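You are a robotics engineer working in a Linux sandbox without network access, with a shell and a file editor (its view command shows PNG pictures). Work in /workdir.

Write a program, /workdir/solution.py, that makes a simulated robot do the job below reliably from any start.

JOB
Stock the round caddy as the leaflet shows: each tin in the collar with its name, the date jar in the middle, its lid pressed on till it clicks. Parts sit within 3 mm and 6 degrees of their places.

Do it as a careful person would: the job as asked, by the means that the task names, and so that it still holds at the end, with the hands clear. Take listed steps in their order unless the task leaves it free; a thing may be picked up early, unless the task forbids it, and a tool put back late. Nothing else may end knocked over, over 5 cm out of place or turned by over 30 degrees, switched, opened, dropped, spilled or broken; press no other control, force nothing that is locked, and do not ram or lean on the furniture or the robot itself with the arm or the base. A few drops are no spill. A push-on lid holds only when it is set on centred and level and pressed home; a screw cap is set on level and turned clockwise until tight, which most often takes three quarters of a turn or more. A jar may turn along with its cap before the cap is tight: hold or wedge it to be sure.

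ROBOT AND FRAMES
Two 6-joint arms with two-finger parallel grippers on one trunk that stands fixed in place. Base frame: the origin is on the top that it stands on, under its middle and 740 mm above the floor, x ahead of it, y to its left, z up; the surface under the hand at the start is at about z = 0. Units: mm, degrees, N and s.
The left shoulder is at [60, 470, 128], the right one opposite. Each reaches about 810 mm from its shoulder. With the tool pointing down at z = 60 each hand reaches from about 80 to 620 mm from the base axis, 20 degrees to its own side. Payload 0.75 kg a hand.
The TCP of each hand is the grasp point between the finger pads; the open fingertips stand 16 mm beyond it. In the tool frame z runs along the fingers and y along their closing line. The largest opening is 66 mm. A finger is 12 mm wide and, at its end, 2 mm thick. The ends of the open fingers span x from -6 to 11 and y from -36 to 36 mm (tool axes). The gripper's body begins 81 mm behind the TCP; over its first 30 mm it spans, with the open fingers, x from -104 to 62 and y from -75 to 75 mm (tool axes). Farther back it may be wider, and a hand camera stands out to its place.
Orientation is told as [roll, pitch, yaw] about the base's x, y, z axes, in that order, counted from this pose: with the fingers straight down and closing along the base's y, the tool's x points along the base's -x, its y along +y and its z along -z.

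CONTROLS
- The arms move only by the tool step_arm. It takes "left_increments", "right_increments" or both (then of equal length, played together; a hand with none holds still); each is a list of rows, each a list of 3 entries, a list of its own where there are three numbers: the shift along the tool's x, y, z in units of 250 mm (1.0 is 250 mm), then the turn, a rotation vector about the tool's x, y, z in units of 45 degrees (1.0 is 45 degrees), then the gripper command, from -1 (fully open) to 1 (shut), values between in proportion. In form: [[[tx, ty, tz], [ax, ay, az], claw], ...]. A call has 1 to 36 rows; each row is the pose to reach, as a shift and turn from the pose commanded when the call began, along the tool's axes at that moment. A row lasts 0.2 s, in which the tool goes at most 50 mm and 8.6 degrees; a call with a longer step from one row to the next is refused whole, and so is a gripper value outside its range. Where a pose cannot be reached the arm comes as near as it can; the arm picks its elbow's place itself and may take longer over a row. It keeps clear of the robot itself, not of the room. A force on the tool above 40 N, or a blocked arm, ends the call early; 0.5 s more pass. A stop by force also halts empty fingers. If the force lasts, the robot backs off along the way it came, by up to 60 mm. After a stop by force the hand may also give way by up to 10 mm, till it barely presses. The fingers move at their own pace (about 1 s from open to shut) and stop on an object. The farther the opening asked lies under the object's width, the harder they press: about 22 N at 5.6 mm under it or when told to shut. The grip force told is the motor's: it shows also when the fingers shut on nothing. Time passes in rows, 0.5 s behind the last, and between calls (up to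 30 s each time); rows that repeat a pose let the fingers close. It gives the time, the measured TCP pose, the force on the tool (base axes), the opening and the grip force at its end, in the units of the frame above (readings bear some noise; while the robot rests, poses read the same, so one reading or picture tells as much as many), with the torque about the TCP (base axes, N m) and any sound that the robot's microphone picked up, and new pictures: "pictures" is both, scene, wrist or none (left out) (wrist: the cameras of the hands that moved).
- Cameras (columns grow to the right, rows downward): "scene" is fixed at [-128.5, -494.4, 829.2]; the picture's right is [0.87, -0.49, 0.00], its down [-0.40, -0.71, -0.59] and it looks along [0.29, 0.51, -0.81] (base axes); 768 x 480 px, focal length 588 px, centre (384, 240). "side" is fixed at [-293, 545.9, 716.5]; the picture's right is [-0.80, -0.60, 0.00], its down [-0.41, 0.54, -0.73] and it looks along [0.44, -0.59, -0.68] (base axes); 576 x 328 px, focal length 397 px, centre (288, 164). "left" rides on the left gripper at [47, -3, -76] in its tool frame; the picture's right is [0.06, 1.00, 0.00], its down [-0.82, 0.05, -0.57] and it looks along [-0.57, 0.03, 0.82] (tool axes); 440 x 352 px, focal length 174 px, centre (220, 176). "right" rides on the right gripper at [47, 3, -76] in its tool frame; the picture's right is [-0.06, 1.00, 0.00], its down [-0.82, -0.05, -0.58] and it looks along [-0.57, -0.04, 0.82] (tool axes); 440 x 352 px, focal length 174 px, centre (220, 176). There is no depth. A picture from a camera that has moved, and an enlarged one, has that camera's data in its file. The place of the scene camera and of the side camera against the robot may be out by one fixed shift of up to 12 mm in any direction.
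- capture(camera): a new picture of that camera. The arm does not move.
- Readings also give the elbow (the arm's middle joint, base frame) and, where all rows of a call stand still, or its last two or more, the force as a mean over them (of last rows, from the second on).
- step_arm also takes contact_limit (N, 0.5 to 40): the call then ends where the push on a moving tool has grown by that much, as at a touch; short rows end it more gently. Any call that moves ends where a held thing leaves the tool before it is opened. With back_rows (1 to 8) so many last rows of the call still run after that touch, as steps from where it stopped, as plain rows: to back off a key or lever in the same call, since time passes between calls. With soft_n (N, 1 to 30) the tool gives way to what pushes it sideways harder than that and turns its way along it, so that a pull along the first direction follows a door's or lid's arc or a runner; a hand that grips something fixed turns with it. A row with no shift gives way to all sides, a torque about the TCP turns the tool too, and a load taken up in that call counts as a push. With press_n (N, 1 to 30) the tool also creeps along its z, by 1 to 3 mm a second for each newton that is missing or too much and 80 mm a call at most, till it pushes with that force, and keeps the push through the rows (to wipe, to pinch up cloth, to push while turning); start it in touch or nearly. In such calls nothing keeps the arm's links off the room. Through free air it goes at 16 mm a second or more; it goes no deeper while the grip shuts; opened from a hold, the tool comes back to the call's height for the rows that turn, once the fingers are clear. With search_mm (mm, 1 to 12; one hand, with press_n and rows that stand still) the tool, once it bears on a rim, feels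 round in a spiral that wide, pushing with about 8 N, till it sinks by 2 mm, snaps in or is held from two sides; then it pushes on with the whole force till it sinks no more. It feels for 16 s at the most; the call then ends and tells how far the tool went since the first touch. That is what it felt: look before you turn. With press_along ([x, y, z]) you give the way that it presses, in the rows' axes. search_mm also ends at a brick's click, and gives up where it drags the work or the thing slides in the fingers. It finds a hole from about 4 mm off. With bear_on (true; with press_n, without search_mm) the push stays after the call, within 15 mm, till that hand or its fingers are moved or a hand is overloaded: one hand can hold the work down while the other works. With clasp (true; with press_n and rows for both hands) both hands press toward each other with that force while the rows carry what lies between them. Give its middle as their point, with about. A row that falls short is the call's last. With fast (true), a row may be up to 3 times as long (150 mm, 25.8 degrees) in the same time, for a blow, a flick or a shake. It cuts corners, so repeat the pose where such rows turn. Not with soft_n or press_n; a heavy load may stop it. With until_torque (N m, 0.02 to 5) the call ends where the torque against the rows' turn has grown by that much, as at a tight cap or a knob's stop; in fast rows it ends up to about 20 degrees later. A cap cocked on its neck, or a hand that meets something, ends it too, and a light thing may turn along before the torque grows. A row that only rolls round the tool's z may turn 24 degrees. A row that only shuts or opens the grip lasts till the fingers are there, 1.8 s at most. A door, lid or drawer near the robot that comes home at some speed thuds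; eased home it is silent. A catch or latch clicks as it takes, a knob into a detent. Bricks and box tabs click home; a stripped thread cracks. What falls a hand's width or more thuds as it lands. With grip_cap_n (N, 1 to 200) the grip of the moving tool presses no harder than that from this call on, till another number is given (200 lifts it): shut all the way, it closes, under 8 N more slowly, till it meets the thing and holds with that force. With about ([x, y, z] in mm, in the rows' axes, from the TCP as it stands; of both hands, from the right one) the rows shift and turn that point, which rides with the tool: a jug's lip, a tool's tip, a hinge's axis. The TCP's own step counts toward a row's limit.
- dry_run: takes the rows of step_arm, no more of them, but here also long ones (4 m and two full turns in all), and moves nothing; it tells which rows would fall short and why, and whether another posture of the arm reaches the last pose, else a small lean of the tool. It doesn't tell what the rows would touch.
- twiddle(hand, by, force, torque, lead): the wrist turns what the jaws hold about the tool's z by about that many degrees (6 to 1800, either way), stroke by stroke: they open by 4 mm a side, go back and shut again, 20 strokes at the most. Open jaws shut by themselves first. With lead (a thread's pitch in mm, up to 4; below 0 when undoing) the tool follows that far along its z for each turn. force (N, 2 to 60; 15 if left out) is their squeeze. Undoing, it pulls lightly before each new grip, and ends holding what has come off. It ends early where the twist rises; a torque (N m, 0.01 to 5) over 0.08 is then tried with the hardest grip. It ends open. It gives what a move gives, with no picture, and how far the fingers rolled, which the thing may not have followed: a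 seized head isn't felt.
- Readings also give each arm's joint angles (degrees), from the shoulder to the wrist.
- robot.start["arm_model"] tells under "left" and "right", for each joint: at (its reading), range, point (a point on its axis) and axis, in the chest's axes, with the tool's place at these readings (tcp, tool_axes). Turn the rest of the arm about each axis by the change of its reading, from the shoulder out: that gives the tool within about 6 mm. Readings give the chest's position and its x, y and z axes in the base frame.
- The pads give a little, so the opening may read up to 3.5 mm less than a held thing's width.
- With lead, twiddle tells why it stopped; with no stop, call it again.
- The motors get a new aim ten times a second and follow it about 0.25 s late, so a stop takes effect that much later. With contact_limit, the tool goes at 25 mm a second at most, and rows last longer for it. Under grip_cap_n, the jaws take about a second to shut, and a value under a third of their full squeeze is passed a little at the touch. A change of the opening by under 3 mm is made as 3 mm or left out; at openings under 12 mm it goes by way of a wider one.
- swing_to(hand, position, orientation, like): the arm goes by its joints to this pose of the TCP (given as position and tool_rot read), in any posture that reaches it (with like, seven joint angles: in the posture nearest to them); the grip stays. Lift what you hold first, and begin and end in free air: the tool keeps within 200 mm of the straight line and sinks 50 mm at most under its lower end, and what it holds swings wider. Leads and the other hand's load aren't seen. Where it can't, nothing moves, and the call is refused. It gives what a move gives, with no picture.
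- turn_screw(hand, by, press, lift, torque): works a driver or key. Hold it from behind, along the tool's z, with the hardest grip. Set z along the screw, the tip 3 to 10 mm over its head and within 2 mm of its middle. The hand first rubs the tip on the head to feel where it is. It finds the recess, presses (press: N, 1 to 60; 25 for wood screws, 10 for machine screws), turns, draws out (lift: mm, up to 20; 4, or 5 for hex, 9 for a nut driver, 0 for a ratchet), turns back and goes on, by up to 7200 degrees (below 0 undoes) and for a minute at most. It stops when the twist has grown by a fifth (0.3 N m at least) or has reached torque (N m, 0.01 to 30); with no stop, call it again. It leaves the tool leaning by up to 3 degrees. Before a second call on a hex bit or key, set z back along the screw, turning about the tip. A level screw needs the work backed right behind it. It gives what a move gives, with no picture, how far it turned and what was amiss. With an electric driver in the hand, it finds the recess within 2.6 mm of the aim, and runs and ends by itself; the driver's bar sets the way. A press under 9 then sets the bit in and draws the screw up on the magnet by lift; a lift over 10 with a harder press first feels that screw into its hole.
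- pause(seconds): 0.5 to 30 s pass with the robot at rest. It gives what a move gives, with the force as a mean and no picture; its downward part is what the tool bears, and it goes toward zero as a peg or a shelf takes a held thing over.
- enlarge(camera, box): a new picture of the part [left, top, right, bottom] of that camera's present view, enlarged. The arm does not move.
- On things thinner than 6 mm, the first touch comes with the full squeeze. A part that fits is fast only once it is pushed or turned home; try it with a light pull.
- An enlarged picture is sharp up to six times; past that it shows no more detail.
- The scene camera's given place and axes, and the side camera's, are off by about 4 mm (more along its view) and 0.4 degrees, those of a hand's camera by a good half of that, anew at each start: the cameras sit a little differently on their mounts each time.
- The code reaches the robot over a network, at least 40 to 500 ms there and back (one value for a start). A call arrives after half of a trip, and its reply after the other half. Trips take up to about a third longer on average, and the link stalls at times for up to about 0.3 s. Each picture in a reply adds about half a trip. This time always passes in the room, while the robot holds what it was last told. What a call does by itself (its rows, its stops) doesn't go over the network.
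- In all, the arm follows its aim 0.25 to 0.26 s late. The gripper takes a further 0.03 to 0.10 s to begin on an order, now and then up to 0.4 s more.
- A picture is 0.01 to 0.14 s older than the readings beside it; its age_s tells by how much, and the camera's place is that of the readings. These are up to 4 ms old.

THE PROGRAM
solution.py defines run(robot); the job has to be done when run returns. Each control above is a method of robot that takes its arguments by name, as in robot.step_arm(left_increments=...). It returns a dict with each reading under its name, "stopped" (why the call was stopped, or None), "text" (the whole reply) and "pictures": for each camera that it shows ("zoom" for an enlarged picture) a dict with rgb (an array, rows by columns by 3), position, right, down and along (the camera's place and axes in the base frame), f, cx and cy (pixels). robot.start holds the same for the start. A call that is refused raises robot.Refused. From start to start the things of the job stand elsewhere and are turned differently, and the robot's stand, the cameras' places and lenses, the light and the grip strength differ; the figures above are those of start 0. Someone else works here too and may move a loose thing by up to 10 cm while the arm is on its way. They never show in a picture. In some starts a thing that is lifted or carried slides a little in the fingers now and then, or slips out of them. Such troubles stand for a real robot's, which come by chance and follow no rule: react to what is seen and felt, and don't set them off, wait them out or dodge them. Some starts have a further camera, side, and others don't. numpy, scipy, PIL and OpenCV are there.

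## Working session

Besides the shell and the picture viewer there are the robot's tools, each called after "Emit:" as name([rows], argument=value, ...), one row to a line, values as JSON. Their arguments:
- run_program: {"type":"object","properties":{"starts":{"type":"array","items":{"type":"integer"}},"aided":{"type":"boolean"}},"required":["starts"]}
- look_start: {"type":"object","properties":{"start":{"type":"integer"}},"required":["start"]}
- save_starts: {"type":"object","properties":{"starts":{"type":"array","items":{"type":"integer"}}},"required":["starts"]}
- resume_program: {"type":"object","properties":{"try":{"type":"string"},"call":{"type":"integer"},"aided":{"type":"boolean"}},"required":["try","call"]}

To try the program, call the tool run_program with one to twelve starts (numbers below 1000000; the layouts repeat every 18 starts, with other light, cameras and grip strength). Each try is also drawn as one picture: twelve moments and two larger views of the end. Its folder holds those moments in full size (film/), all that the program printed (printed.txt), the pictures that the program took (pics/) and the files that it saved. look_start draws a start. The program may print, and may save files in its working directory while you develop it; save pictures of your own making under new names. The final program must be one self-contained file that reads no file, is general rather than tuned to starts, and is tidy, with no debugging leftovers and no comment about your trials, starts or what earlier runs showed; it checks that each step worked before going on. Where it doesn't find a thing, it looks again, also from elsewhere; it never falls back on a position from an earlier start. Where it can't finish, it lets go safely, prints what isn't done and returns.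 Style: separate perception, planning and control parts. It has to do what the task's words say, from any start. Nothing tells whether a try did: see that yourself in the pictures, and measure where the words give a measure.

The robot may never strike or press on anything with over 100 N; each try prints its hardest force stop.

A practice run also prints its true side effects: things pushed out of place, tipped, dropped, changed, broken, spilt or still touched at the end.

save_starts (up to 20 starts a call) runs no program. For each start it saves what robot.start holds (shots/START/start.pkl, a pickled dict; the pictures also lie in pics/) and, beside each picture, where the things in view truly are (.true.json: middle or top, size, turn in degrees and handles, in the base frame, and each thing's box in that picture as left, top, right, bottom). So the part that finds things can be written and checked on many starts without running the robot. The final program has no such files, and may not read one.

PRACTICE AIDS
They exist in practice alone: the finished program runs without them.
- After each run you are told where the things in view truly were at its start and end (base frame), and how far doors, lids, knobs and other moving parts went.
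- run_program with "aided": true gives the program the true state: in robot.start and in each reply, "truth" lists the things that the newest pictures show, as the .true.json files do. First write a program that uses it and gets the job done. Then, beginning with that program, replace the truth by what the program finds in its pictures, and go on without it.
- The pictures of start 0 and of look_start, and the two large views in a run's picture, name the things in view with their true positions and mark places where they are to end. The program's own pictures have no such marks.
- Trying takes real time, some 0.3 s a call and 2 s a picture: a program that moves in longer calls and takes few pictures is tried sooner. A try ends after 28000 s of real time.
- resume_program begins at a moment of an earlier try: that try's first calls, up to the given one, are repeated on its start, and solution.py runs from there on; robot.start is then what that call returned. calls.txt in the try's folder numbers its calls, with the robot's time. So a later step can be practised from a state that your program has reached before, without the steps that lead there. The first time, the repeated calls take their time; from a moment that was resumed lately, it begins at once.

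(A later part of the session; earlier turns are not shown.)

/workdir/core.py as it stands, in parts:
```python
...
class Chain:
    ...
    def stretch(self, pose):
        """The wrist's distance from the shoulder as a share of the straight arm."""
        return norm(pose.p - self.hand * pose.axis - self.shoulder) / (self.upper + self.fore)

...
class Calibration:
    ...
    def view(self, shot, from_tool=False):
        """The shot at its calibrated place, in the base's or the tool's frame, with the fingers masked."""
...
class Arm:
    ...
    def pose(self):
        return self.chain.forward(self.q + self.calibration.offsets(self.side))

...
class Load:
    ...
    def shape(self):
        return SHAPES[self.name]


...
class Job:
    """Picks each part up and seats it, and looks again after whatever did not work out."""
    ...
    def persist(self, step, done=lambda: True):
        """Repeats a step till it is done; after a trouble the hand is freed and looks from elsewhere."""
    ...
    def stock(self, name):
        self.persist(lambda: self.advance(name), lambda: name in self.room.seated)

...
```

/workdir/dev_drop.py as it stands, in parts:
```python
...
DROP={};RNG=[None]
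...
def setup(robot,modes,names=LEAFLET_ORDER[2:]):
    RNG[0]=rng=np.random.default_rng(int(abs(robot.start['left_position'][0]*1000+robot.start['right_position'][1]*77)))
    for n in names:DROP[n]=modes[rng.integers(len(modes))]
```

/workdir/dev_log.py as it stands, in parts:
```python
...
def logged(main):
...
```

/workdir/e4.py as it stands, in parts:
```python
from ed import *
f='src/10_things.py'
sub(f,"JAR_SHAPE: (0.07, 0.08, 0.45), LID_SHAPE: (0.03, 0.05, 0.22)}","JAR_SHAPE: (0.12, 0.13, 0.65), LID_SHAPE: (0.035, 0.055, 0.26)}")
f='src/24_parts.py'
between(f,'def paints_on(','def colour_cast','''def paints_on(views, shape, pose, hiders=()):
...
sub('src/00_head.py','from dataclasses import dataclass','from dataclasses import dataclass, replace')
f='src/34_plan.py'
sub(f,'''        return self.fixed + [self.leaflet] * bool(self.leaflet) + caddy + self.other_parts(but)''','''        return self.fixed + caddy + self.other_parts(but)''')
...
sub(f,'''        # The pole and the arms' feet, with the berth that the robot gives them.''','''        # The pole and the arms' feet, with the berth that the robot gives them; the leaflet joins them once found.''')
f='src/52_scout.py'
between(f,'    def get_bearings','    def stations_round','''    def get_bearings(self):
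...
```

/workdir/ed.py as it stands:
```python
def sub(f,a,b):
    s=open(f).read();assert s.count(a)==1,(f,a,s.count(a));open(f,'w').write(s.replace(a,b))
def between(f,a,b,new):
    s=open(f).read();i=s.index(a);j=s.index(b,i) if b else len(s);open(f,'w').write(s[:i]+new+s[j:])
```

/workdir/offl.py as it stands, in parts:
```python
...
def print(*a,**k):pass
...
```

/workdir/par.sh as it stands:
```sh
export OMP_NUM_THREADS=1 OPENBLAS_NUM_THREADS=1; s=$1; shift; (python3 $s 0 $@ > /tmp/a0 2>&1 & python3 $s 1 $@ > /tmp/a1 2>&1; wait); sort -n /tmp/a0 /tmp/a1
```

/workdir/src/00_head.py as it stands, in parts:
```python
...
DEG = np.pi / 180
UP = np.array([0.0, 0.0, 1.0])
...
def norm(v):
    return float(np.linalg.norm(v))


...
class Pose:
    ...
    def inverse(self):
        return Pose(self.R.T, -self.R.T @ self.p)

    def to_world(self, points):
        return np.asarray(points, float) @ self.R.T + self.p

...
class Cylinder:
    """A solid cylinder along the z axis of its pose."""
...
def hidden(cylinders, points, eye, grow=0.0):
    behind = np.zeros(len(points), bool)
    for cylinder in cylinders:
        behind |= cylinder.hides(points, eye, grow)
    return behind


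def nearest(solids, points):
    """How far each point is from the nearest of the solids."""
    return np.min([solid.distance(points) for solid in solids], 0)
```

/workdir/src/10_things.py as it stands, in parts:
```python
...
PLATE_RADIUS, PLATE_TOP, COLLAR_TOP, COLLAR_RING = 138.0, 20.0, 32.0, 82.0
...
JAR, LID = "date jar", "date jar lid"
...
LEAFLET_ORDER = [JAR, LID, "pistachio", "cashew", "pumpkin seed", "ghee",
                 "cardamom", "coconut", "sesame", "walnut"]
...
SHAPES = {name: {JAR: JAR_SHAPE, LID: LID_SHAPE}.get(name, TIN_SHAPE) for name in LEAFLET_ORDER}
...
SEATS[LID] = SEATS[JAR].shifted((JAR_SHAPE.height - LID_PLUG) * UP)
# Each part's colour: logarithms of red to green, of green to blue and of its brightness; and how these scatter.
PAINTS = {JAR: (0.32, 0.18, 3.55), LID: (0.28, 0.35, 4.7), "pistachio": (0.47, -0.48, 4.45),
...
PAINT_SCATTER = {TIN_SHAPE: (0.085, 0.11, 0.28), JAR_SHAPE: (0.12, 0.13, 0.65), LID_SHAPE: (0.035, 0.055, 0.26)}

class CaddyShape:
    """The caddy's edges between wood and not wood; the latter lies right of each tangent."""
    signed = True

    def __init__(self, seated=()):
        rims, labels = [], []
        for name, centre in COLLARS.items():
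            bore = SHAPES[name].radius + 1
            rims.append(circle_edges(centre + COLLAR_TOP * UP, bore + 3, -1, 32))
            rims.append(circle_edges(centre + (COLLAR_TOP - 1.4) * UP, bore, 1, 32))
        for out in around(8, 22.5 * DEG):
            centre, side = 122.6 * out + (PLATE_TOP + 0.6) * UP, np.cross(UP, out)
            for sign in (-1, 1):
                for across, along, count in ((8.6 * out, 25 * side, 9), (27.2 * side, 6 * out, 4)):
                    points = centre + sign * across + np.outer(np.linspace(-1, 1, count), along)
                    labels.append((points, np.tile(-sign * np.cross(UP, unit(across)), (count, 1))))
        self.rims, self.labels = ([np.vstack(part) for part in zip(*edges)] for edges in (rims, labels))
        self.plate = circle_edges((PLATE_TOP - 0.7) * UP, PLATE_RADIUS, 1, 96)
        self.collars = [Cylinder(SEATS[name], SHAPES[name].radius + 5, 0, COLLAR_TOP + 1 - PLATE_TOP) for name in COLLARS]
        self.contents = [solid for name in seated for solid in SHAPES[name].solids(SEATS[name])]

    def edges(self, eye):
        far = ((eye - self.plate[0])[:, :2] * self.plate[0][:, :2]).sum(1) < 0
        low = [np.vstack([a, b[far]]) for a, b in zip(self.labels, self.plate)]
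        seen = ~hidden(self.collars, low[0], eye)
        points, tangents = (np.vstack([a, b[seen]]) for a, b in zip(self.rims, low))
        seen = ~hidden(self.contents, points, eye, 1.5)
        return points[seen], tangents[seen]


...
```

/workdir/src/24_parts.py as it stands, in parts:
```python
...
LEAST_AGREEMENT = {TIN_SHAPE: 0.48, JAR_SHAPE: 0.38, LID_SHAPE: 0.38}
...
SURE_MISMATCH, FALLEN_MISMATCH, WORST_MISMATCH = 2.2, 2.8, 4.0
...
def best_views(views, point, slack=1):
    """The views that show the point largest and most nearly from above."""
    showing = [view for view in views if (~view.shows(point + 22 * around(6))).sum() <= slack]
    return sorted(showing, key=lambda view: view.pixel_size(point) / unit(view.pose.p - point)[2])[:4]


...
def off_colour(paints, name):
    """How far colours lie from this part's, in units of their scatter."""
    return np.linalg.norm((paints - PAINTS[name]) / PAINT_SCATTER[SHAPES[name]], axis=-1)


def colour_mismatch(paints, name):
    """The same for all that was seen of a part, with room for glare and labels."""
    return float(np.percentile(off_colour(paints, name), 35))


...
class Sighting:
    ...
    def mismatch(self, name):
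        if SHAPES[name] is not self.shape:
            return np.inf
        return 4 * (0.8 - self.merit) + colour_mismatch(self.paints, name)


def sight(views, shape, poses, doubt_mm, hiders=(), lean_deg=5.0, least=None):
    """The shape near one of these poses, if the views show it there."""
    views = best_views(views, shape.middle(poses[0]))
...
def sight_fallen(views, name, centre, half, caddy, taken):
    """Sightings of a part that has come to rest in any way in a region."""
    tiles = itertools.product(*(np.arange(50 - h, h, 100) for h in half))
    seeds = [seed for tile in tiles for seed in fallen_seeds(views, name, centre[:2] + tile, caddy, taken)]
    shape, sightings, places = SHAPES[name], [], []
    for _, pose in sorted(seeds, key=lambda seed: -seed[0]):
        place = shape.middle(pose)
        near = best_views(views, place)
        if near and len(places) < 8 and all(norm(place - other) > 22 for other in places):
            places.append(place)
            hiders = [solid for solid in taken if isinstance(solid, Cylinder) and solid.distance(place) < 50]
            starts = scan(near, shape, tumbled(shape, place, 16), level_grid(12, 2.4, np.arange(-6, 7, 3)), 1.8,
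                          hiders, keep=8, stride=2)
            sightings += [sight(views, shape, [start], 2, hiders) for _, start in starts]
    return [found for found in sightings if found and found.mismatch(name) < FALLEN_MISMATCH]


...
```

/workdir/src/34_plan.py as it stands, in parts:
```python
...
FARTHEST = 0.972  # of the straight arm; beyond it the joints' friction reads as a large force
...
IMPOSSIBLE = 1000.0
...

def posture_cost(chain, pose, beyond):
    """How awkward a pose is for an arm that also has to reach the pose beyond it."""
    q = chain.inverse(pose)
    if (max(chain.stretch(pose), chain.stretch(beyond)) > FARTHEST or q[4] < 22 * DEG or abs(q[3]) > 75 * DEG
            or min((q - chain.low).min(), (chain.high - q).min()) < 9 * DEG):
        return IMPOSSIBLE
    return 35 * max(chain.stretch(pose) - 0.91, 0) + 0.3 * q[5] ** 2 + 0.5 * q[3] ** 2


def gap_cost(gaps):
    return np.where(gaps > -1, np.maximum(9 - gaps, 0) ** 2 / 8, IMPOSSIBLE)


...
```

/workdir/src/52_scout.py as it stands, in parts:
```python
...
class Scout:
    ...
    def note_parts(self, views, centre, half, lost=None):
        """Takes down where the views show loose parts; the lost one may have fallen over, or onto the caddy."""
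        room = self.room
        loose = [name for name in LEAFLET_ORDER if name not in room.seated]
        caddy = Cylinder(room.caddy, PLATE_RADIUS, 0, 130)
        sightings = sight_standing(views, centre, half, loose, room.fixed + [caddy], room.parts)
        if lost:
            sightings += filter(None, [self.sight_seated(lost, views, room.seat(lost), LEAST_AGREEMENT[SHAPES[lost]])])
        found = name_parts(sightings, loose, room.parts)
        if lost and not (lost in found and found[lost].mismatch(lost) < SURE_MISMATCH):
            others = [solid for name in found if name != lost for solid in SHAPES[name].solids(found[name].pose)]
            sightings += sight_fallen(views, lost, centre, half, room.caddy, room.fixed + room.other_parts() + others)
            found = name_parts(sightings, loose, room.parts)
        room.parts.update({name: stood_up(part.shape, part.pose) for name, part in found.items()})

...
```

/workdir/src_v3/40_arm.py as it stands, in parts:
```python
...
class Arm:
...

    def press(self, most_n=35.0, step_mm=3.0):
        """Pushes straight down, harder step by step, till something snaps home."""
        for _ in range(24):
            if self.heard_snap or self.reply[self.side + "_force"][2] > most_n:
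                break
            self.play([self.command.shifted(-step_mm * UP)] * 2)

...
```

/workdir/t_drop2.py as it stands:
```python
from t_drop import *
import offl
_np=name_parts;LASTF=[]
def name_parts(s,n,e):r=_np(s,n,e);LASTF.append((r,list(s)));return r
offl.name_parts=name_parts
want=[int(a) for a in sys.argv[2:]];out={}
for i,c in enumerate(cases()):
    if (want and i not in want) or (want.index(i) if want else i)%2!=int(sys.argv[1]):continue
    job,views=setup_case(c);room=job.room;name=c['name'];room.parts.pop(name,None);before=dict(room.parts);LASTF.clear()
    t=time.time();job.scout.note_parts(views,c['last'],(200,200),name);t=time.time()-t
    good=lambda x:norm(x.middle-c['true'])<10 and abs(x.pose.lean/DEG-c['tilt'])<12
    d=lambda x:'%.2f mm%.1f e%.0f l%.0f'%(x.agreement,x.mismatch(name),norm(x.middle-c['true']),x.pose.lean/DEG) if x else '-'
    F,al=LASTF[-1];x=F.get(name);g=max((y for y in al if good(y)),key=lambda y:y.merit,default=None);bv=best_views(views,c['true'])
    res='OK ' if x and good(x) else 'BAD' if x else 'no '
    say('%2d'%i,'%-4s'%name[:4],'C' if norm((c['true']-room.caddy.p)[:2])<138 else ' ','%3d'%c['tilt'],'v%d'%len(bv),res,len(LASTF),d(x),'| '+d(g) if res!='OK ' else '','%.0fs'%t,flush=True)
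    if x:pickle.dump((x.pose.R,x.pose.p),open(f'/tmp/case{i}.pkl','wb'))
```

View /workdir/v/a.png

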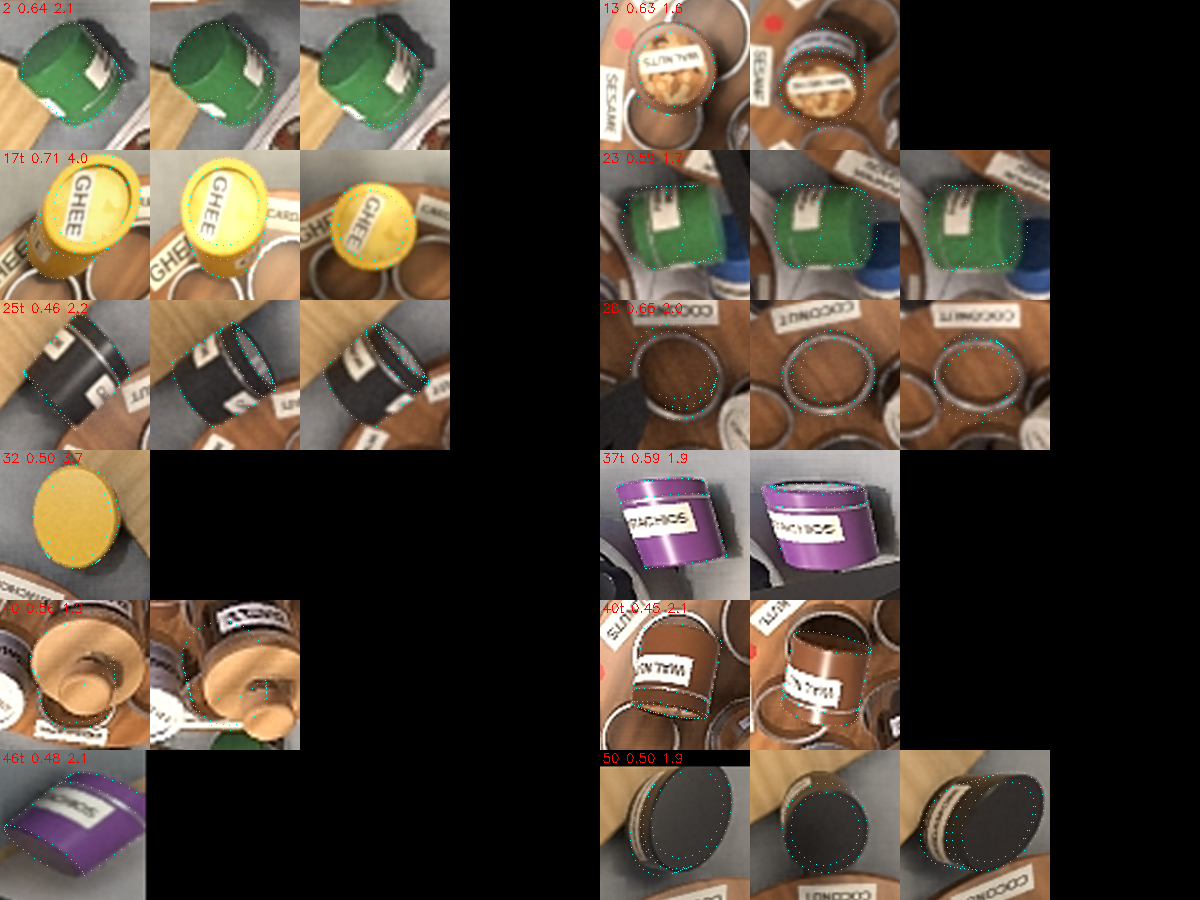

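```bash
cd /workdir; cat > e5.py <<'E'
from ed import *
f='src/10_things.py'
between(f,"# Each part's colour","\n\nclass CaddyShape",'''# Each part's colour (logarithms of red to green, of green to blue and of its brightness), and its scatter.
PAINTS = {JAR: ((0.32, 0.18, 3.55), (0.12, 0.13, 0.65)),
          LID: ((0.28, 0.35, 4.7), (0.035, 0.055, 0.26)),
          "pistachio": ((0.47, -0.48, 4.45), (0.09, 0.12, 0.4)),
          "cashew": ((-0.27, -0.41, 4.55), (0.11, 0.1, 0.4)),
          "pumpkin seed": ((-0.43, 0.47, 4.4), (0.12, 0.1, 0.4)),
          "ghee": ((0.22, 1.0, 4.65), (0.09, 0.18, 0.5)),
          "cardamom": ((0.06, 0.03, 4.0), (0.07, 0.09, 0.3)),
          "coconut": ((0.04, 0.04, 5.1), (0.06, 0.07, 0.28)),
          "sesame": ((0.93, 0.11, 4.28), (0.13, 0.1, 0.4)),
          "walnut": ((0.4, 0.34, 4.28), (0.08, 0.1, 0.3))}
''')
f='src/24_parts.py'
sub(f,'''    return np.linalg.norm((paints - PAINTS[name]) / PAINT_SCATTER[SHAPES[name]], axis=-1)''','''    paint, scatter = PAINTS[name]
    return np.linalg.norm((paints - paint) / scatter, axis=-1)''')
sub(f,'''        return 4 * (0.8 - self.merit) + colour_mismatch(self.paints, name)
''','''        return 4 * (0.8 - self.merit) + colour_mismatch(self.paints, name)

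    def is_surely(self, name):
        return self.agreement > LEAST_AGREEMENT[self.shape] + 0.1 and self.mismatch(name) < SURE_MISMATCH
''')
sub(f,'''            sightings += [sight(views, shape, [start], 2, hiders) for _, start in starts]
    return [found for found in sightings if found and found.mismatch(name) < FALLEN_MISMATCH]
''','''            sightings += [sight(views, shape, [start], 2, hiders, least=0.42) for _, start in starts]
    return [found for found in filter(None, sightings)
            if found.mismatch(name) < FALLEN_MISMATCH and is_possible(views, found, caddy, taken)]


def is_possible(views, found, caddy, taken):
    """Whether a sighted part is sunk into nothing solid, and is mostly in plain view."""
    skin, views = found.pose.to_world(found.shape.skin), best_views(views, found.middle)
    gaps = nearest(taken + [Cylinder(caddy, PLATE_RADIUS, -100, PLATE_TOP)], skin)
    cylinders = [solid for solid in taken if isinstance(solid, Cylinder)]
    covered = min(hidden(cylinders, skin, view.pose.p).mean() for view in views)
    return gaps.min() > -7 and skin[:, 2].min() > -7 and covered < 0.5
''')
f='src/52_scout.py'
sub(f,"found[lost].mismatch(lost) < SURE_MISMATCH","found[lost].is_surely(lost)")
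E
python3 e5.py; ./build.sh; time bash par.sh t_drop2.py | grep -v " OK  1"
```

```text
 0 pist    90 v4 OK  2 0.63 mm1.8 e1 l90  13s
 1 cash    90 v4 OK  2 0.65 mm1.5 e1 l91  8s
 2 pump    90 v3 BAD 2 0.64 mm1.9 e3 l105 | 0.57 mm1.8 e2 l91 11s
 5 coco    90 v0 no  2 - | - 17s
 8 pump    90 v0 no  2 - | - 2s
12 sesa    90 v3 OK  2 0.56 mm2.4 e2 l90  5s
13 waln C   0 v2 BAD 2 0.63 mm1.6 e7 l16 | 0.62 mm1.9 e6 l10 16s
17 ghee C  19 v3 OK  2 0.71 mm2.6 e2 l18  11s
18 card   180 v2 BAD 2 0.70 mm1.4 e4 l168 | 0.68 mm1.4 e4 l176 17s
19 coco     0 v4 OK  2 0.68 mm2.4 e2 l1  14s
21 pist C   0 v2 OK  2 0.75 mm1.1 e4 l6  4s
22 cash    90 v3 OK  2 0.60 mm1.9 e2 l86  9s
23 pump   104 v3 BAD 2 0.49 mm3.0 e8 l24 | - 8s
24 ghee C  28 v3 OK  2 0.69 mm1.2 e2 l27  12s
25 card    90 v3 no  2 - | - 13s
26 coco C  36 v3 OK  2 0.60 mm1.4 e2 l37  18s
27 sesa    90 v3 OK  2 0.62 mm1.8 e2 l88  3s
28 waln    90 v0 BAD 2 0.56 mm2.3 e1483 l9 | - 14s
29 pist    90 v1 OK  2 0.60 mm1.6 e4 l89  2s
32 ghee   166 v1 BAD 2 0.50 mm2.5 e6 l0 | - 6s
35 sesa C  73 v2 OK  2 0.63 mm1.6 e3 l73  8s
36 waln C   0 v2 OK  2 0.61 mm1.6 e2 l1  14s
37 pist    90 v2 no  2 - | - 2s
38 cash    90 v3 OK  2 0.67 mm1.4 e2 l90  7s
40 waln C  67 v2 no  2 - | - 12s
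41 pist C  69 v2 OK  2 0.73 mm1.1 e1 l69  5s
43 pump    90 v3 OK  2 0.60 mm1.6 e2 l87  7s
44 ghee C  61 v3 OK  2 0.51 mm2.1 e2 l65  10s
45 card     0 v2 OK  2 0.61 mm2.4 e4 l1  14s
46 pist    90 v1 BAD 2 0.45 mm2.4 e34 l34 | - 2s
48 pump    90 v4 OK  2 0.66 mm1.3 e1 l87  3s
49 ghee    74 v4 OK  2 0.64 mm1.5 e1 l77  10s
50 card   166 v3 BAD 2 0.50 mm1.9 e4 l2 | 0.55 mm2.5 e8 l172 15s
51 coco C  69 v3 OK  2 0.62 mm1.8 e1 l67  17s
52 sesa    90 v3 OK  2 0.69 mm1.3 e2 l88  4s
real	2m57.398s
user	5m38.925s
sys	0m1.096s
```

```bash
cd /workdir; grep -n -B22 -A28 -m1 "no way to put the ghee" runs/026_start65/log.txt | cut -c1-170; grep -n -i "stop\|force" runs/025_start57/calls.txt | head
```

```text
227-      shot 63 right t=456 [385.4  29.8  73.6] open 48.6 true ([380.0, 31.0, 60.0], -23.0, 1)
228-        in hand 0.65 [12.5 -0.2 33.9] [-20.  -0.]
229-        caddy 0.76 n=99 [-0.1  0.1 -0.3] [ 0.1  0.1 -0. ] at [310.7  -0.5] -0.1
230-          straight [385.7  30.1  53.8] err [-0.1  0.2  5.9] [ 0.2 -0.4  0.1] F [-7.8, -8.3, -2.1]
231-   lowered [0.2 0.3 3.9]
232-          straight [386.2  30.5 102.6] err [0.6 0.2 2.1] [ 0.  -0.3  0.1] F [-8.3, -9.6, -6.8]
233-      shot 64 right t=466 [386.9  30.7 104.9] open 55.6 true ([381.0, 31.0, 43.0], -23.0, 0)
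234-        caddy 0.84 n=109 [ 0.   0.  -0.1] [0.  0.2 0. ] at [311.   -0.5] -0.1
235-   SEAT pumpkin seed True ('0.70 2.6 0.6', array([-0.3, -0.3,  0.6]))
236-== call 205 ghee
237-  plan ghee left 2.4 tilt 10 final from [227.5 220.7   9.5] 0
238-      shot 65 left t=484 [220.1 232.1 120.5] open 65.8 true ([219.0, 221.0, 33.0], -94.0, 0)
239-        confirmed ghee [227.3 220.5  10. ] 0 0.67
240-          straight [223.7 225.2  79.5] err [-1.2  1.2 -0.2] [-0.  -0.1 -0. ] F [-2.5, 5.5, -2.8]
241-          straight [223.7 225.2  79.5] err [-0.7  1.9 -0.2] [ 0.1  0.  -0. ] F [-6.1, 7.6, -4.2]
242-          straight [223.7 225.2  79.5] err [-0.4  1.3 -1.4] [ 0.3  0.2 -0. ] F [-3.8, 4.9, -4.4]
243-      shot 66 left t=491 [223.5 226.3  78.4] open 65.8 true ([219.0, 221.0, 33.0], -94.0, 0)
244-        confirmed ghee [227.3 220.8  10.3] 0 0.69
245-          straight [227.3 220.8  46.3] err [ 1.5 -0.4 -0.2] [ 0.1 -0.   0.3] F [1.0, 0.8, -2.7]
246-          straight [228.5 220.4  64.1] err [ 0.5  1.3 -1.6] [0.3 0.1 0.1] F [-2.6, 6.4, -5.4]
247-      shot 67 left t=499 [228.9 221.6  62.7] open 48.6 true ([220.0, 223.0, 50.0], -95.0, 0)
248-        in hand 0.61 [ 7.8  0.3 34.4] [-9.9  0. ]
249:Looking again: there is no way to put the ghee down.
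250-== call 218 recover
251-          straight [228.9 221.6  82.7] err [ 1.1  0.4 -0.2] [-0.   0.   0.1] F [0.8, -3.1, -0.8]
252-      shot 68 left t=503 [229.1 224.4  83.6] open 48.6 true ([220.0, 227.0, 70.0], -95.0, 1)
253-        in hand 0.61 [ 7.6  0.3 34.8] [-9.8  0.1]
254-Looking again: there is no way to put the ghee down.
255-== call 221 recover
256-          straight [229.1 224.4 103.6] err [ 1.1  0.7 -1.2] [ 0. -0. -0.] F [2.2, -3.2, -1.3]
257-      route 10 229,227,103 185,183,82 150,158,67 150,158,51
258-          straight [150.1 158.5  43.6] err [ 0.8 -0.8  0.9] [ 0.  -0.2 -0. ] F [0.0, -2.1, -1.2]
259-          straight [150.1 158.5  43.6] err [ 1.2 -0.5  0.4] [-0.1 -0.2 -0. ] F [0.6, 0.2, -2.7]
260-          straight [150.1 158.5  43.6] err [ 0.3  0.9 -1.1] [ 0.2 -0.1 -0. ] F [-1.4, 2.9, -4.0]
261-          straight [150.1 158.5  33.6] err [ 1.3 -2.2  2.6] [-0.4 -0.2 -0. ] F [2.5, -1.4, 3.6]
262-   lowered [ 1.5 -2.4  0.6]
263-          straight [151.8 156.2  78.2] err [ 1.   0.4 -0.7] [0.2 0.  0. ] F [-0.3, -2.4, -0.6]
264-      shot 69 left t=528 [279.9  61.9 187.1] open 55.6 true ([144.0, 158.0, 23.0], -118.0, 0)
265-      shot 70 left t=533 [157.2 140.2 207.6] open 55.6 true ([144.0, 158.0, 23.0], -118.0, 0)
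266-      shot 71 left t=537 [200.5 236.2 202.9] open 55.6 true ([144.0, 158.0, 23.0], -118.0, 0)
267-      shot 72 left t=542 [113.2 284.8 204.4] open 55.6 true ([144.0, 158.0, 23.0], -118.0, 0)
268-      shot 73 left t=546 [ 64.2 198.  206.4] open 55.6 true ([144.0, 158.0, 23.0], -118.0, 0)
269-== call 241 searched
270-SEARCHED ghee shot 73 true [150.  157.5  23. ] 0 last [150. 160.   0.]
271-  plan ghee left 2.4 tilt 10 final from [151.8 157.9   0. ] 0
272-      shot 74 left t=553 [148.1 171.6 110.2] open 65.5 true ([144.0, 158.0, 23.0], -118.0, 0)
273-        confirmed ghee [151.8 158.1   0.4] 0 0.68
274-          straight [150.3 163.8  69.9] err [ 1.8 -0.2  0.7] [-0.  -0.1  0.3] F [0.2, 0.3, -0.1]
275-          straight [150.3 163.8  69.9] err [ 0.6  0.2 -0.2] [-0.  -0.1 -0.2] F [-2.9, 5.5, -4.3]
276-      shot 75 left t=558 [151.  164.   69.9] open 65.5 true ([144.0, 158.0, 23.0], -118.0, 0)
277-        confirmed ghee [151.8 157.6  -0.1] 0 0.71
```

```bash
cd /workdir; grep -h PRESS runs/02[1346]*/log.txt | sed 's/\[-\?[0-9]*\.0, -\?[0-9]*\.0, \(-\?[0-9]*\)\.0\]/\1/g' | cut -c1-150; ls runs/025_start57/pics | grep -v json | sed -n '30,60p' | tr '\n' ' '; sed -n '85,135p' runs/025_start57/calls.txt | tr '\n' ';'
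```

```text
   PRESS ['snap'] [9, 12, 14]
   PRESS ['snap'] [6, 10, 12, 13, 14]
   PRESS ['snap'] [7, 11, 12, 14, 13, 16]
   PRESS ['snap'] [4, 5, 8, 13, 13, 16, 14]
   PRESS ['snap'] [9, 11, 13, 14, 15, 17]
   PRESS ['snap'] [1, 5, 10, 13, 14, 15]
   PRESS ['snap'] [8, 13, 16]
   PRESS ['snap'] [6, 12, 14, 14]
   PRESS ['snap'] [7, 12, 13, 15]
   PRESS ['snap'] []
   PRESS ['snap'] [2, 10, 14, 14, 16]
   PRESS ['snap'] [11, 13, 15, 16]
   PRESS ['snap'] [6, 11, 14, 17]
   PRESS ['snap'] [5, 5, 8, 7, 11, 13, 14, 15, 16]
   PRESS ['snap'] [9, 14, 14]
   PRESS ['snap'] [9, 12, 12, 13, 14, 16]
   PRESS ['snap'] [11, 12, 14, 13]
   PRESS ['snap'] []
   PRESS ['snap'] [9, 12, 14]
   PRESS ['snap'] [10, 12, 14]
   PRESS ['snap'] [3, 7, 10, 12, 13, 15, 17]
   PRESS ['snap'] []
   PRESS ['snap'] [4, 12, 12]
   PRESS ['snap'] []
   PRESS ['snap'] [8, 11, 11, 14, 15, 16]
   PRESS ['snap'] [10, 13, 12, 15, 16]
   PRESS ['snap'] [7, 8, 13, 12, 15, 16, 16]
   PRESS ['snap'] [3, 11, 12, 13]
   PRESS ['snap'] [10, 12, 14, 16]
   PRESS ['snap'] [8, 14, 15, 16]
   PRESS ['snap'] [11, 13, 12, 15]
   PRESS ['snap'] []
   PRESS ['snap'] [9, 9, 12, 10, 12, 14, 14]
   PRESS ['snap'] [12, 14, 15, 18]
079_left.png 081_left.png 084_left.png 088_right.png 091_right.png 095_right.png 098_right.png 103_right.png 109_right.png 113_right.png 117_right.png 122_right.png 124_right.png 130_right.png 135_right.png 138_right.png 159_right.png 161_right.png 164_right.png 173_right.png 178_left.png 180_left.png 185_left.png 191_left.png 194_left.png 196_left.png 198_left.png 200_left.png 203_left.png 205_left.png 209_left.png 85 232.0 s step_arm;86 232.8 s step_arm;87 235.7 s step_arm;88 237.5 s step_arm;89 239.3 s step_arm;90 240.1 s step_arm;91 243.5 s step_arm;92 245.1 s step_arm;93 247.5 s step_arm;94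 248.3 s step_arm;95 253.8 s step_arm;96 254.6 s step_arm;97 256.6 s step_arm;98 258.6 s step_arm;99 260.4 s step_arm;100 262.4 s step_arm;101 263.2 s step_arm;102 265.6 s step_arm;103 267.6 s step_arm;104 269.5 s step_arm;105 271.4 s step_arm;106 272.2 s step_arm;107 274.2 s step_arm;108 275.0 s step_arm;109 278.0 s step_arm;110 279.0 s step_arm;111 280.1 s step_arm;112 281.1 s step_arm;113 282.1 s step_arm;114 283.1 s step_arm;115 284.1 s step_arm;116 285.1 s step_arm;117 286.0 s step_arm;118 287.0 s step_arm;119 288.1 s step_arm;120 289.1 s step_arm;121 290.1 s step_arm;122 291.1 s step_arm;123 292.1 s step_arm;124 293.1 s step_arm;125 294.2 s step_arm;126 296.4 s step_arm;127 297.2 s swing_to;128 298.0 s step_arm;129 301.1 s step_arm;130 301.9 s step_arm;131 304.5 s step_arm;132 305.3 s step_arm;133 308.2 s step_arm;134 309.2 s step_arm;135 310.2 s step_arm;
```

```bash
cd /workdir; cat > e6.py <<'E'
from ed import *
f='src/34_plan.py'
between(f,'def posture_cost','def gap_cost','''def posture_cost(chain, pose, beyond):
    """How awkward a pose is for an arm that also has to reach the pose beyond it."""
    q, spare = chain.inverse(pose), FARTHEST - max(chain.stretch(pose), chain.stretch(beyond))
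    if spare < 0 or q[4] < 22 * DEG or abs(q[3]) > 75 * DEG or min(*(q - chain.low), *(chain.high - q)) < 9 * DEG:
        return IMPOSSIBLE
    return 35 * max(chain.stretch(pose) - 0.91, 0) + 500 * max(0.008 - spare, 0) + 0.3 * q[5] ** 2 + 0.5 * q[3] ** 2


''')
f='src/40_arm.py'
sub(f,'most_n=35.0','most_n=33.0')
sub(f,'self.reply[self.side + "_force"][2] > most_n','norm(self.reply[self.side + "_force"]) > most_n')
E
python3 e6.py
cat > dev_e.py <<'E'
def main(robot):
    setup(robot,['x'],[]);rng=RNG[0]
    for k in rng.choice(8,3,replace=False):DROP[LEAFLET_ORDER[2+k]]=['tilt','tilt','tilt late'][rng.integers(3)]
    job=Job(robot);Job.TRIES=8;job.persist(job.survey)
    for n in LEAFLET_ORDER:
        try:job.stock(n)
        except Trouble as t:
            print('GAVE UP',n,t)
            try:job.persist(job.withdraw)
            except Trouble as t:print('STUCK',t);break
    job.persist(job.withdraw);print('END pending',job.pending)
run=logged(main)
E
./build.sh dev_log.py dev_drop.py dev_e.py
```

```text
(no output)
```

Emit:
run_program(starts=[18,19,21,24,26,29], aided=true)

```text
start 18: the program ran to its end; ended at 596 s after 254 calls; force stops 0; side effects: none; picture: runs/027_start18/film.png
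truly, at the start (base frame, mm): round caddy middle [209.0, -1.0, 16.0], turned -89.0 degrees; walnut tin middle [59.0, -209.0, 28.0], turned -58.0 degrees; sesame tin middle [317.0, 193.0, 33.0], turned -33.0 degrees; coconut tin middle [94.0, 336.0, 33.0], turned -124.0 degrees; cardamom tin middle [57.0, -288.0, 28.0], turned 98.0 degrees; ghee tin middle [70.0, 217.0, 31.0], turned -13.0 degrees; pumpkin seed tin middle [151.0, -208.0, 33.0], turned -156.0 degrees; cashew tin middle [261.0, 294.0, 33.0], turned 72.0 degrees; pistachio tin middle [183.0, 362.0, 30.0], turned -23.0 degrees; date jar middle [301.0, -224.0, 43.0], turned -113.0 degrees; date jar lid middle [226.0, -324.0, 28.0], turned 32.0 degrees; leaflet middle [480.0, -75.0, 133.0], turned -92.0 degrees; tin board middle [205.0, 265.0, 5.0], turned -90.0 degrees; jar board middle [205.0, -265.0, 5.0], turned -90.0 degrees
truly, at the end (base frame, mm): round caddy middle [209.0, -1.0, 16.0], turned -89.0 degrees; walnut tin middle [59.0, -209.0, 28.0], turned -58.0 degrees; sesame tin middle [317.0, 193.0, 33.0], turned -33.0 degrees; coconut tin middle [94.0, 336.0, 33.0], turned -124.0 degrees; cardamom tin middle [57.0, -288.0, 28.0], turned 98.0 degrees; ghee tin middle [70.0, 217.0, 31.0], turned -13.0 degrees; pumpkin seed tin middle [42.0, -105.0, 25.0], turned -91.0 degrees; cashew tin middle [240.0, 75.0, 43.0], turned -25.0 degrees; pistachio tin middle [177.0, 75.0, 43.0], turned -99.0 degrees; date jar middle [209.0, 0.0, 53.0], turned -82.0 degrees; date jar lid middle [209.0, 0.0, 97.0], turned 63.0 degrees; jar board middle [205.0, -265.0, 5.0], turned -90.0 degrees; tin board middle [205.0, 265.0, 5.0], turned -90.0 degrees
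obot)
         ~~~~^^^^^^^
  File "solution.py", line 2245, in main
    job.persist(job.withdraw);print('END pending',job.pending)
    ~~~~~~~~~~~^^^^^^^^^^^^^^
  File "solution.py", line 2053, in persist
    raise Trouble("trying again does not help")
<run_path>.Trouble: trying again does not help

start 19: the program ran to its end; ended at 1494 s after 574 calls; force stops 0; side effects: none; picture: runs/027_start19/film.png
truly, at the start (base frame, mm): round caddy middle [352.0, 48.0, 16.0], turned -90.0 degrees; walnut tin middle [213.0, -177.0, 29.0], turned -118.0 degrees; sesame tin middle [372.0, 230.0, 33.0], turned 92.0 degrees; coconut tin middle [222.0, 442.0, 23.0], turned 179.0 degrees; cardamom tin middle [256.0, -313.0, 31.0], turned -50.0 degrees; ghee tin middle [287.0, 257.0, 33.0], turned -8.0 degrees; pumpkin seed tin middle [384.0, -139.0, 33.0], turned 76.0 degrees; cashew tin middle [356.0, 370.0, 33.0], turned -97.0 degrees; pistachio tin middle [445.0, 363.0, 33.0], turned 47.0 degrees; date jar middle [477.0, -227.0, 43.0], turned -83.0 degrees; date jar lid middle [366.0, -253.0, 28.0], turned 15.0 degrees; jar board middle [354.0, -216.0, 5.0], turned -89.0 degrees; tin board middle [344.0, 305.0, 5.0], turned -87.0 degrees; leaflet middle [642.0, 37.0, 133.0], turned -91.0 degrees
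truly, at the end (base frame, mm): round caddy middle [352.0, 48.0, 16.0], turned -90.0 degrees; walnut tin middle [276.0, 79.0, 43.0], turned -152.0 degrees; sesame tin middle [276.0, 17.0, 43.0], turned -168.0 degrees; coconut tin middle [321.0, -28.0, 43.0], turned -54.0 degrees; cardamom tin middle [383.0, -27.0, 43.0], turned 17.0 degrees; ghee tin middle [427.0, 16.0, 43.0], turned -8.0 degrees; pumpkin seed tin middle [427.0, 80.0, 43.0], turned 110.0 degrees; cashew tin middle [383.0, 124.0, 43.0], turned -52.0 degrees; pistachio tin middle [321.0, 125.0, 43.0], turned 10.0 degrees; date jar middle [352.0, 48.0, 53.0], turned -53.0 degrees; date jar lid middle [352.0, 48.0, 97.0], turned 37.0 degrees; tin board middle [344.0, 305.0, 5.0], turned -87.0 degrees; jar board middle [354.0, -216.0, 5.0], turned -89.0 degrees

start 21: the program ran to its end; ended at 1781 s after 657 calls; force stops 0; side effects: none; picture: runs/027_start21/film.png
truly, at the start (base frame, mm): round caddy middle [319.0, 11.0, 16.0], turned 174.0 degrees; walnut tin middle [152.0, -194.0, 27.0], turned -131.0 degrees; sesame tin middle [441.0, 286.0, 30.0], turned 50.0 degrees; coconut tin middle [144.0, 331.0, 23.0], turned 57.0 degrees; cardamom tin middle [263.0, -372.0, 28.0], turned 44.0 degrees; ghee tin middle [229.0, 251.0, 33.0], turned -6.0 degrees; pumpkin seed tin middle [260.0, -209.0, 33.0], turned -144.0 degrees; cashew tin middle [281.0, 327.0, 33.0], turned 2.0 degrees; pistachio tin middle [296.0, 232.0, 33.0], turned -90.0 degrees; date jar middle [378.0, -223.0, 43.0], turned 149.0 degrees; date jar lid middle [360.0, -310.0, 28.0], turned 90.0 degrees; jar board middle [305.0, -265.0, 5.0], turned -90.0 degrees; tin board middle [305.0, 265.0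, 5.0], turned -90.0 degrees; leaflet middle [589.0, 83.0, 133.0], turned -90.0 degrees
truly, at the end (base frame, mm): round caddy middle [319.0, 11.0, 16.0], turned 174.0 degrees; walnut tin middle [359.0, 83.0, 43.0], turned -44.0 degrees; sesame tin middle [296.0, 90.0, 43.0], turned -43.0 degrees; coconut tin middle [131.0, 326.0, 25.0], turned 71.0 degrees; cardamom tin middle [241.0, -11.0, 43.0], turned 144.0 degrees; ghee tin middle [279.0, -61.0, 43.0], turned 6.0 degrees; pumpkin seed tin middle [341.0, -68.0, 43.0], turned -136.0 degrees; cashew tin middle [391.0, -28.0, 43.0], turned -28.0 degrees; pistachio tin middle [397.0, 34.0, 43.0], turned 102.0 degrees; date jar middle [319.0, 11.0, 53.0], turned 173.0 degrees; date jar lid middle [319.0, 11.0, 97.0], turned 120.0 degrees; jar board middle [305.0, -265.0, 5.0], turned -90.0 degrees; tin board middle [305.0, 265.0, 5.0], turned -90.0 degrees

start 24: the program ran to its end; ended at 1730 s after 624 calls; force stops 0; side effects: none; picture: runs/027_start24/film.png
truly, at the start (base frame, mm): round caddy middle [305.0, 0.0, 16.0], turned -90.0 degrees; walnut tin middle [159.0, -209.0, 28.0], turned -59.0 degrees; sesame tin middle [440.0, 206.0, 31.0], turned 150.0 degrees; coconut tin middle [128.0, 336.0, 23.0], turned -38.0 degrees; cardamom tin middle [236.0, -322.0, 33.0], turned 77.0 degrees; ghee tin middle [222.0, 223.0, 33.0], turned -90.0 degrees; pumpkin seed tin middle [315.0, -185.0, 33.0], turned 11.0 degrees; cashew tin middle [417.0, 335.0, 33.0], turned -116.0 degrees; pistachio tin middle [305.0, 223.0, 33.0], turned -90.0 degrees; date jar middle [443.0, -276.0, 40.0], turned -102.0 degrees; date jar lid middle [328.0, -319.0, 28.0], turned 7.0 degrees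; jar board middle [305.0, -265.0, 5.0], turned -90.0 degrees; leaflet middle [586.0, -29.0, 133.0], turned -88.0 degrees; tin board middle [305.0, 265.0, 5.0], turned -90.0 degrees
truly, at the end (base frame, mm): round caddy middle [305.0, 0.0, 16.0], turned -90.0 degrees; walnut tin middle [82.0, -84.0, 23.0], turned -60.0 degrees; sesame tin middle [229.0, -31.0, 43.0], turned 70.0 degrees; coconut tin middle [273.0, -75.0, 43.0], turned 180.0 degrees; cardamom tin middle [336.0, -76.0, 43.0], turned 109.0 degrees; ghee tin middle [380.0, -31.0, 43.0], turned -83.0 degrees; pumpkin seed tin middle [381.0, 31.0, 43.0], turned 79.0 degrees; cashew tin middle [337.0, 75.0, 43.0], turned -71.0 degrees; pistachio tin middle [274.0, 76.0, 43.0], turned -158.0 degrees; date jar middle [305.0, 0.0, 53.0], turned -21.0 degrees; date jar lid middle [305.0, 0.0, 97.0], turned 37.0 degrees; tin board middle [305.0, 265.0, 5.0], turned -90.0 degrees; jar board middle [305.0, -265.0, 5.0], turned -90.0 degrees

start 26: the program ran to its end; ended at 2135 s after 755 calls; force stops 0; side effects: none; picture: runs/027_start26/film.png
truly, at the start (base frame, mm): round caddy middle [314.0, 12.0, 16.0], turned -92.0 degrees; walnut tin middle [158.0, -184.0, 28.0], turned 75.0 degrees; sesame tin middle [396.0, 272.0, 33.0], turned -61.0 degrees; coconut tin middle [208.0, 338.0, 33.0], turned 87.0 degrees; cardamom tin middle [132.0, -303.0, 23.0], turned 96.0 degrees; ghee tin middle [220.0, 234.0, 33.0], turned 81.0 degrees; pumpkin seed tin middle [293.0, -185.0, 33.0], turned 83.0 degrees; cashew tin middle [363.0, 360.0, 33.0], turned -122.0 degrees; pistachio tin middle [298.0, 229.0, 33.0], turned -133.0 degrees; date jar middle [388.0, -225.0, 43.0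], turned -90.0 degrees; date jar lid middle [338.0, -322.0, 28.0], turned 112.0 degrees; tin board middle [325.0, 287.0, 5.0], turned -96.0 degrees; jar board middle [305.0, -265.0, 5.0], turned -90.0 degrees; leaflet middle [593.0, 40.0, 133.0], turned -90.0 degrees
truly, at the end (base frame, mm): round caddy middle [314.0, 12.0, 16.0], turned -92.0 degrees; walnut tin middle [240.0, 45.0, 43.0], turned 67.0 degrees; sesame tin middle [238.0, -18.0, 43.0], turned -50.0 degrees; coconut tin middle [280.0, -63.0, 43.0], turned 50.0 degrees; cardamom tin middle [302.0, -168.0, 30.0], turned -129.0 degrees; ghee tin middle [389.0, -21.0, 43.0], turned -9.0 degrees; pumpkin seed tin middle [391.0, 41.0, 43.0], turned 136.0 degrees; cashew tin middle [348.0, 87.0, 43.0], turned -76.0 degrees; pistachio tin middle [286.0, 88.0, 43.0], turned 148.0 degrees; date jar middle [314.0, 11.0, 53.0], turned -68.0 degrees; date jar lid middle [314.0, 11.0, 97.0], turned 142.0 degrees; tin board middle [325.0, 287.0, 5.0], turned -96.0 degrees; jar board middle [305.0, -265.0, 5.0], turned -90.0 degrees

start 29: the program ran to its end; ended at 1335 s after 481 calls; force stops 0; side effects: none; picture: runs/027_start29/film.png
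truly, at the start (base frame, mm): round caddy middle [305.0, 0.0, 16.0], turned -90.0 degrees; walnut tin middle [209.0, -181.0, 33.0], turned 6.0 degrees; sesame tin middle [383.0, 226.0, 33.0], turned 79.0 degrees; coconut tin middle [213.0, 381.0, 23.0], turned -151.0 degrees; cardamom tin middle [141.0, -327.0, 23.0], turned -122.0 degrees; ghee tin middle [219.0, 221.0, 33.0], turned -94.0 degrees; pumpkin seed tin middle [305.0, -223.0, 33.0], turned -90.0 degrees; cashew tin middle [337.0, 332.0, 33.0], turned -144.0 degrees; pistachio tin middle [296.0, 239.0, 33.0], turned 81.0 degrees; date jar middle [423.0, -189.0, 43.0], turned -179.0 degrees; date jar lid middle [404.0, -291.0, 28.0], turned -126.0 degrees; jar board middle [305.0, -265.0, 5.0], turned -90.0 degrees; leaflet middle [583.0, -21.0, 133.0], turned -88.0 degrees; tin board middle [305.0, 257.0, 5.0], turned -94.0 degrees
truly, at the end (base frame, mm): round caddy middle [305.0, 0.0, 16.0], turned -90.0 degrees; walnut tin middle [230.0, 32.0, 43.0], turned 21.0 degrees; sesame tin middle [229.0, -31.0, 43.0], turned 94.0 degrees; coconut tin middle [273.0, -75.0, 43.0], turned 128.0 degrees; cardamom tin middle [337.0, -75.0, 43.0], turned -152.0 degrees; ghee tin middle [381.0, -31.0, 43.0], turned -139.0 degrees; pumpkin seed tin middle [381.0, 31.0, 43.0], turned 10.0 degrees; cashew tin middle [336.0, 76.0, 43.0], turned -31.0 degrees; pistachio tin middle [273.0, 76.0, 43.0], turned -161.0 degrees; date jar middle [305.0, 1.0, 53.0], turned -156.0 degrees; date jar lid middle [305.0, 1.0, 97.0], turned -95.0 degrees; jar board middle [305.0, -265.0, 5.0], turned -90.0 degrees; tin board middle [305.0, 257.0, 5.0], turned -94.0 degrees
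```

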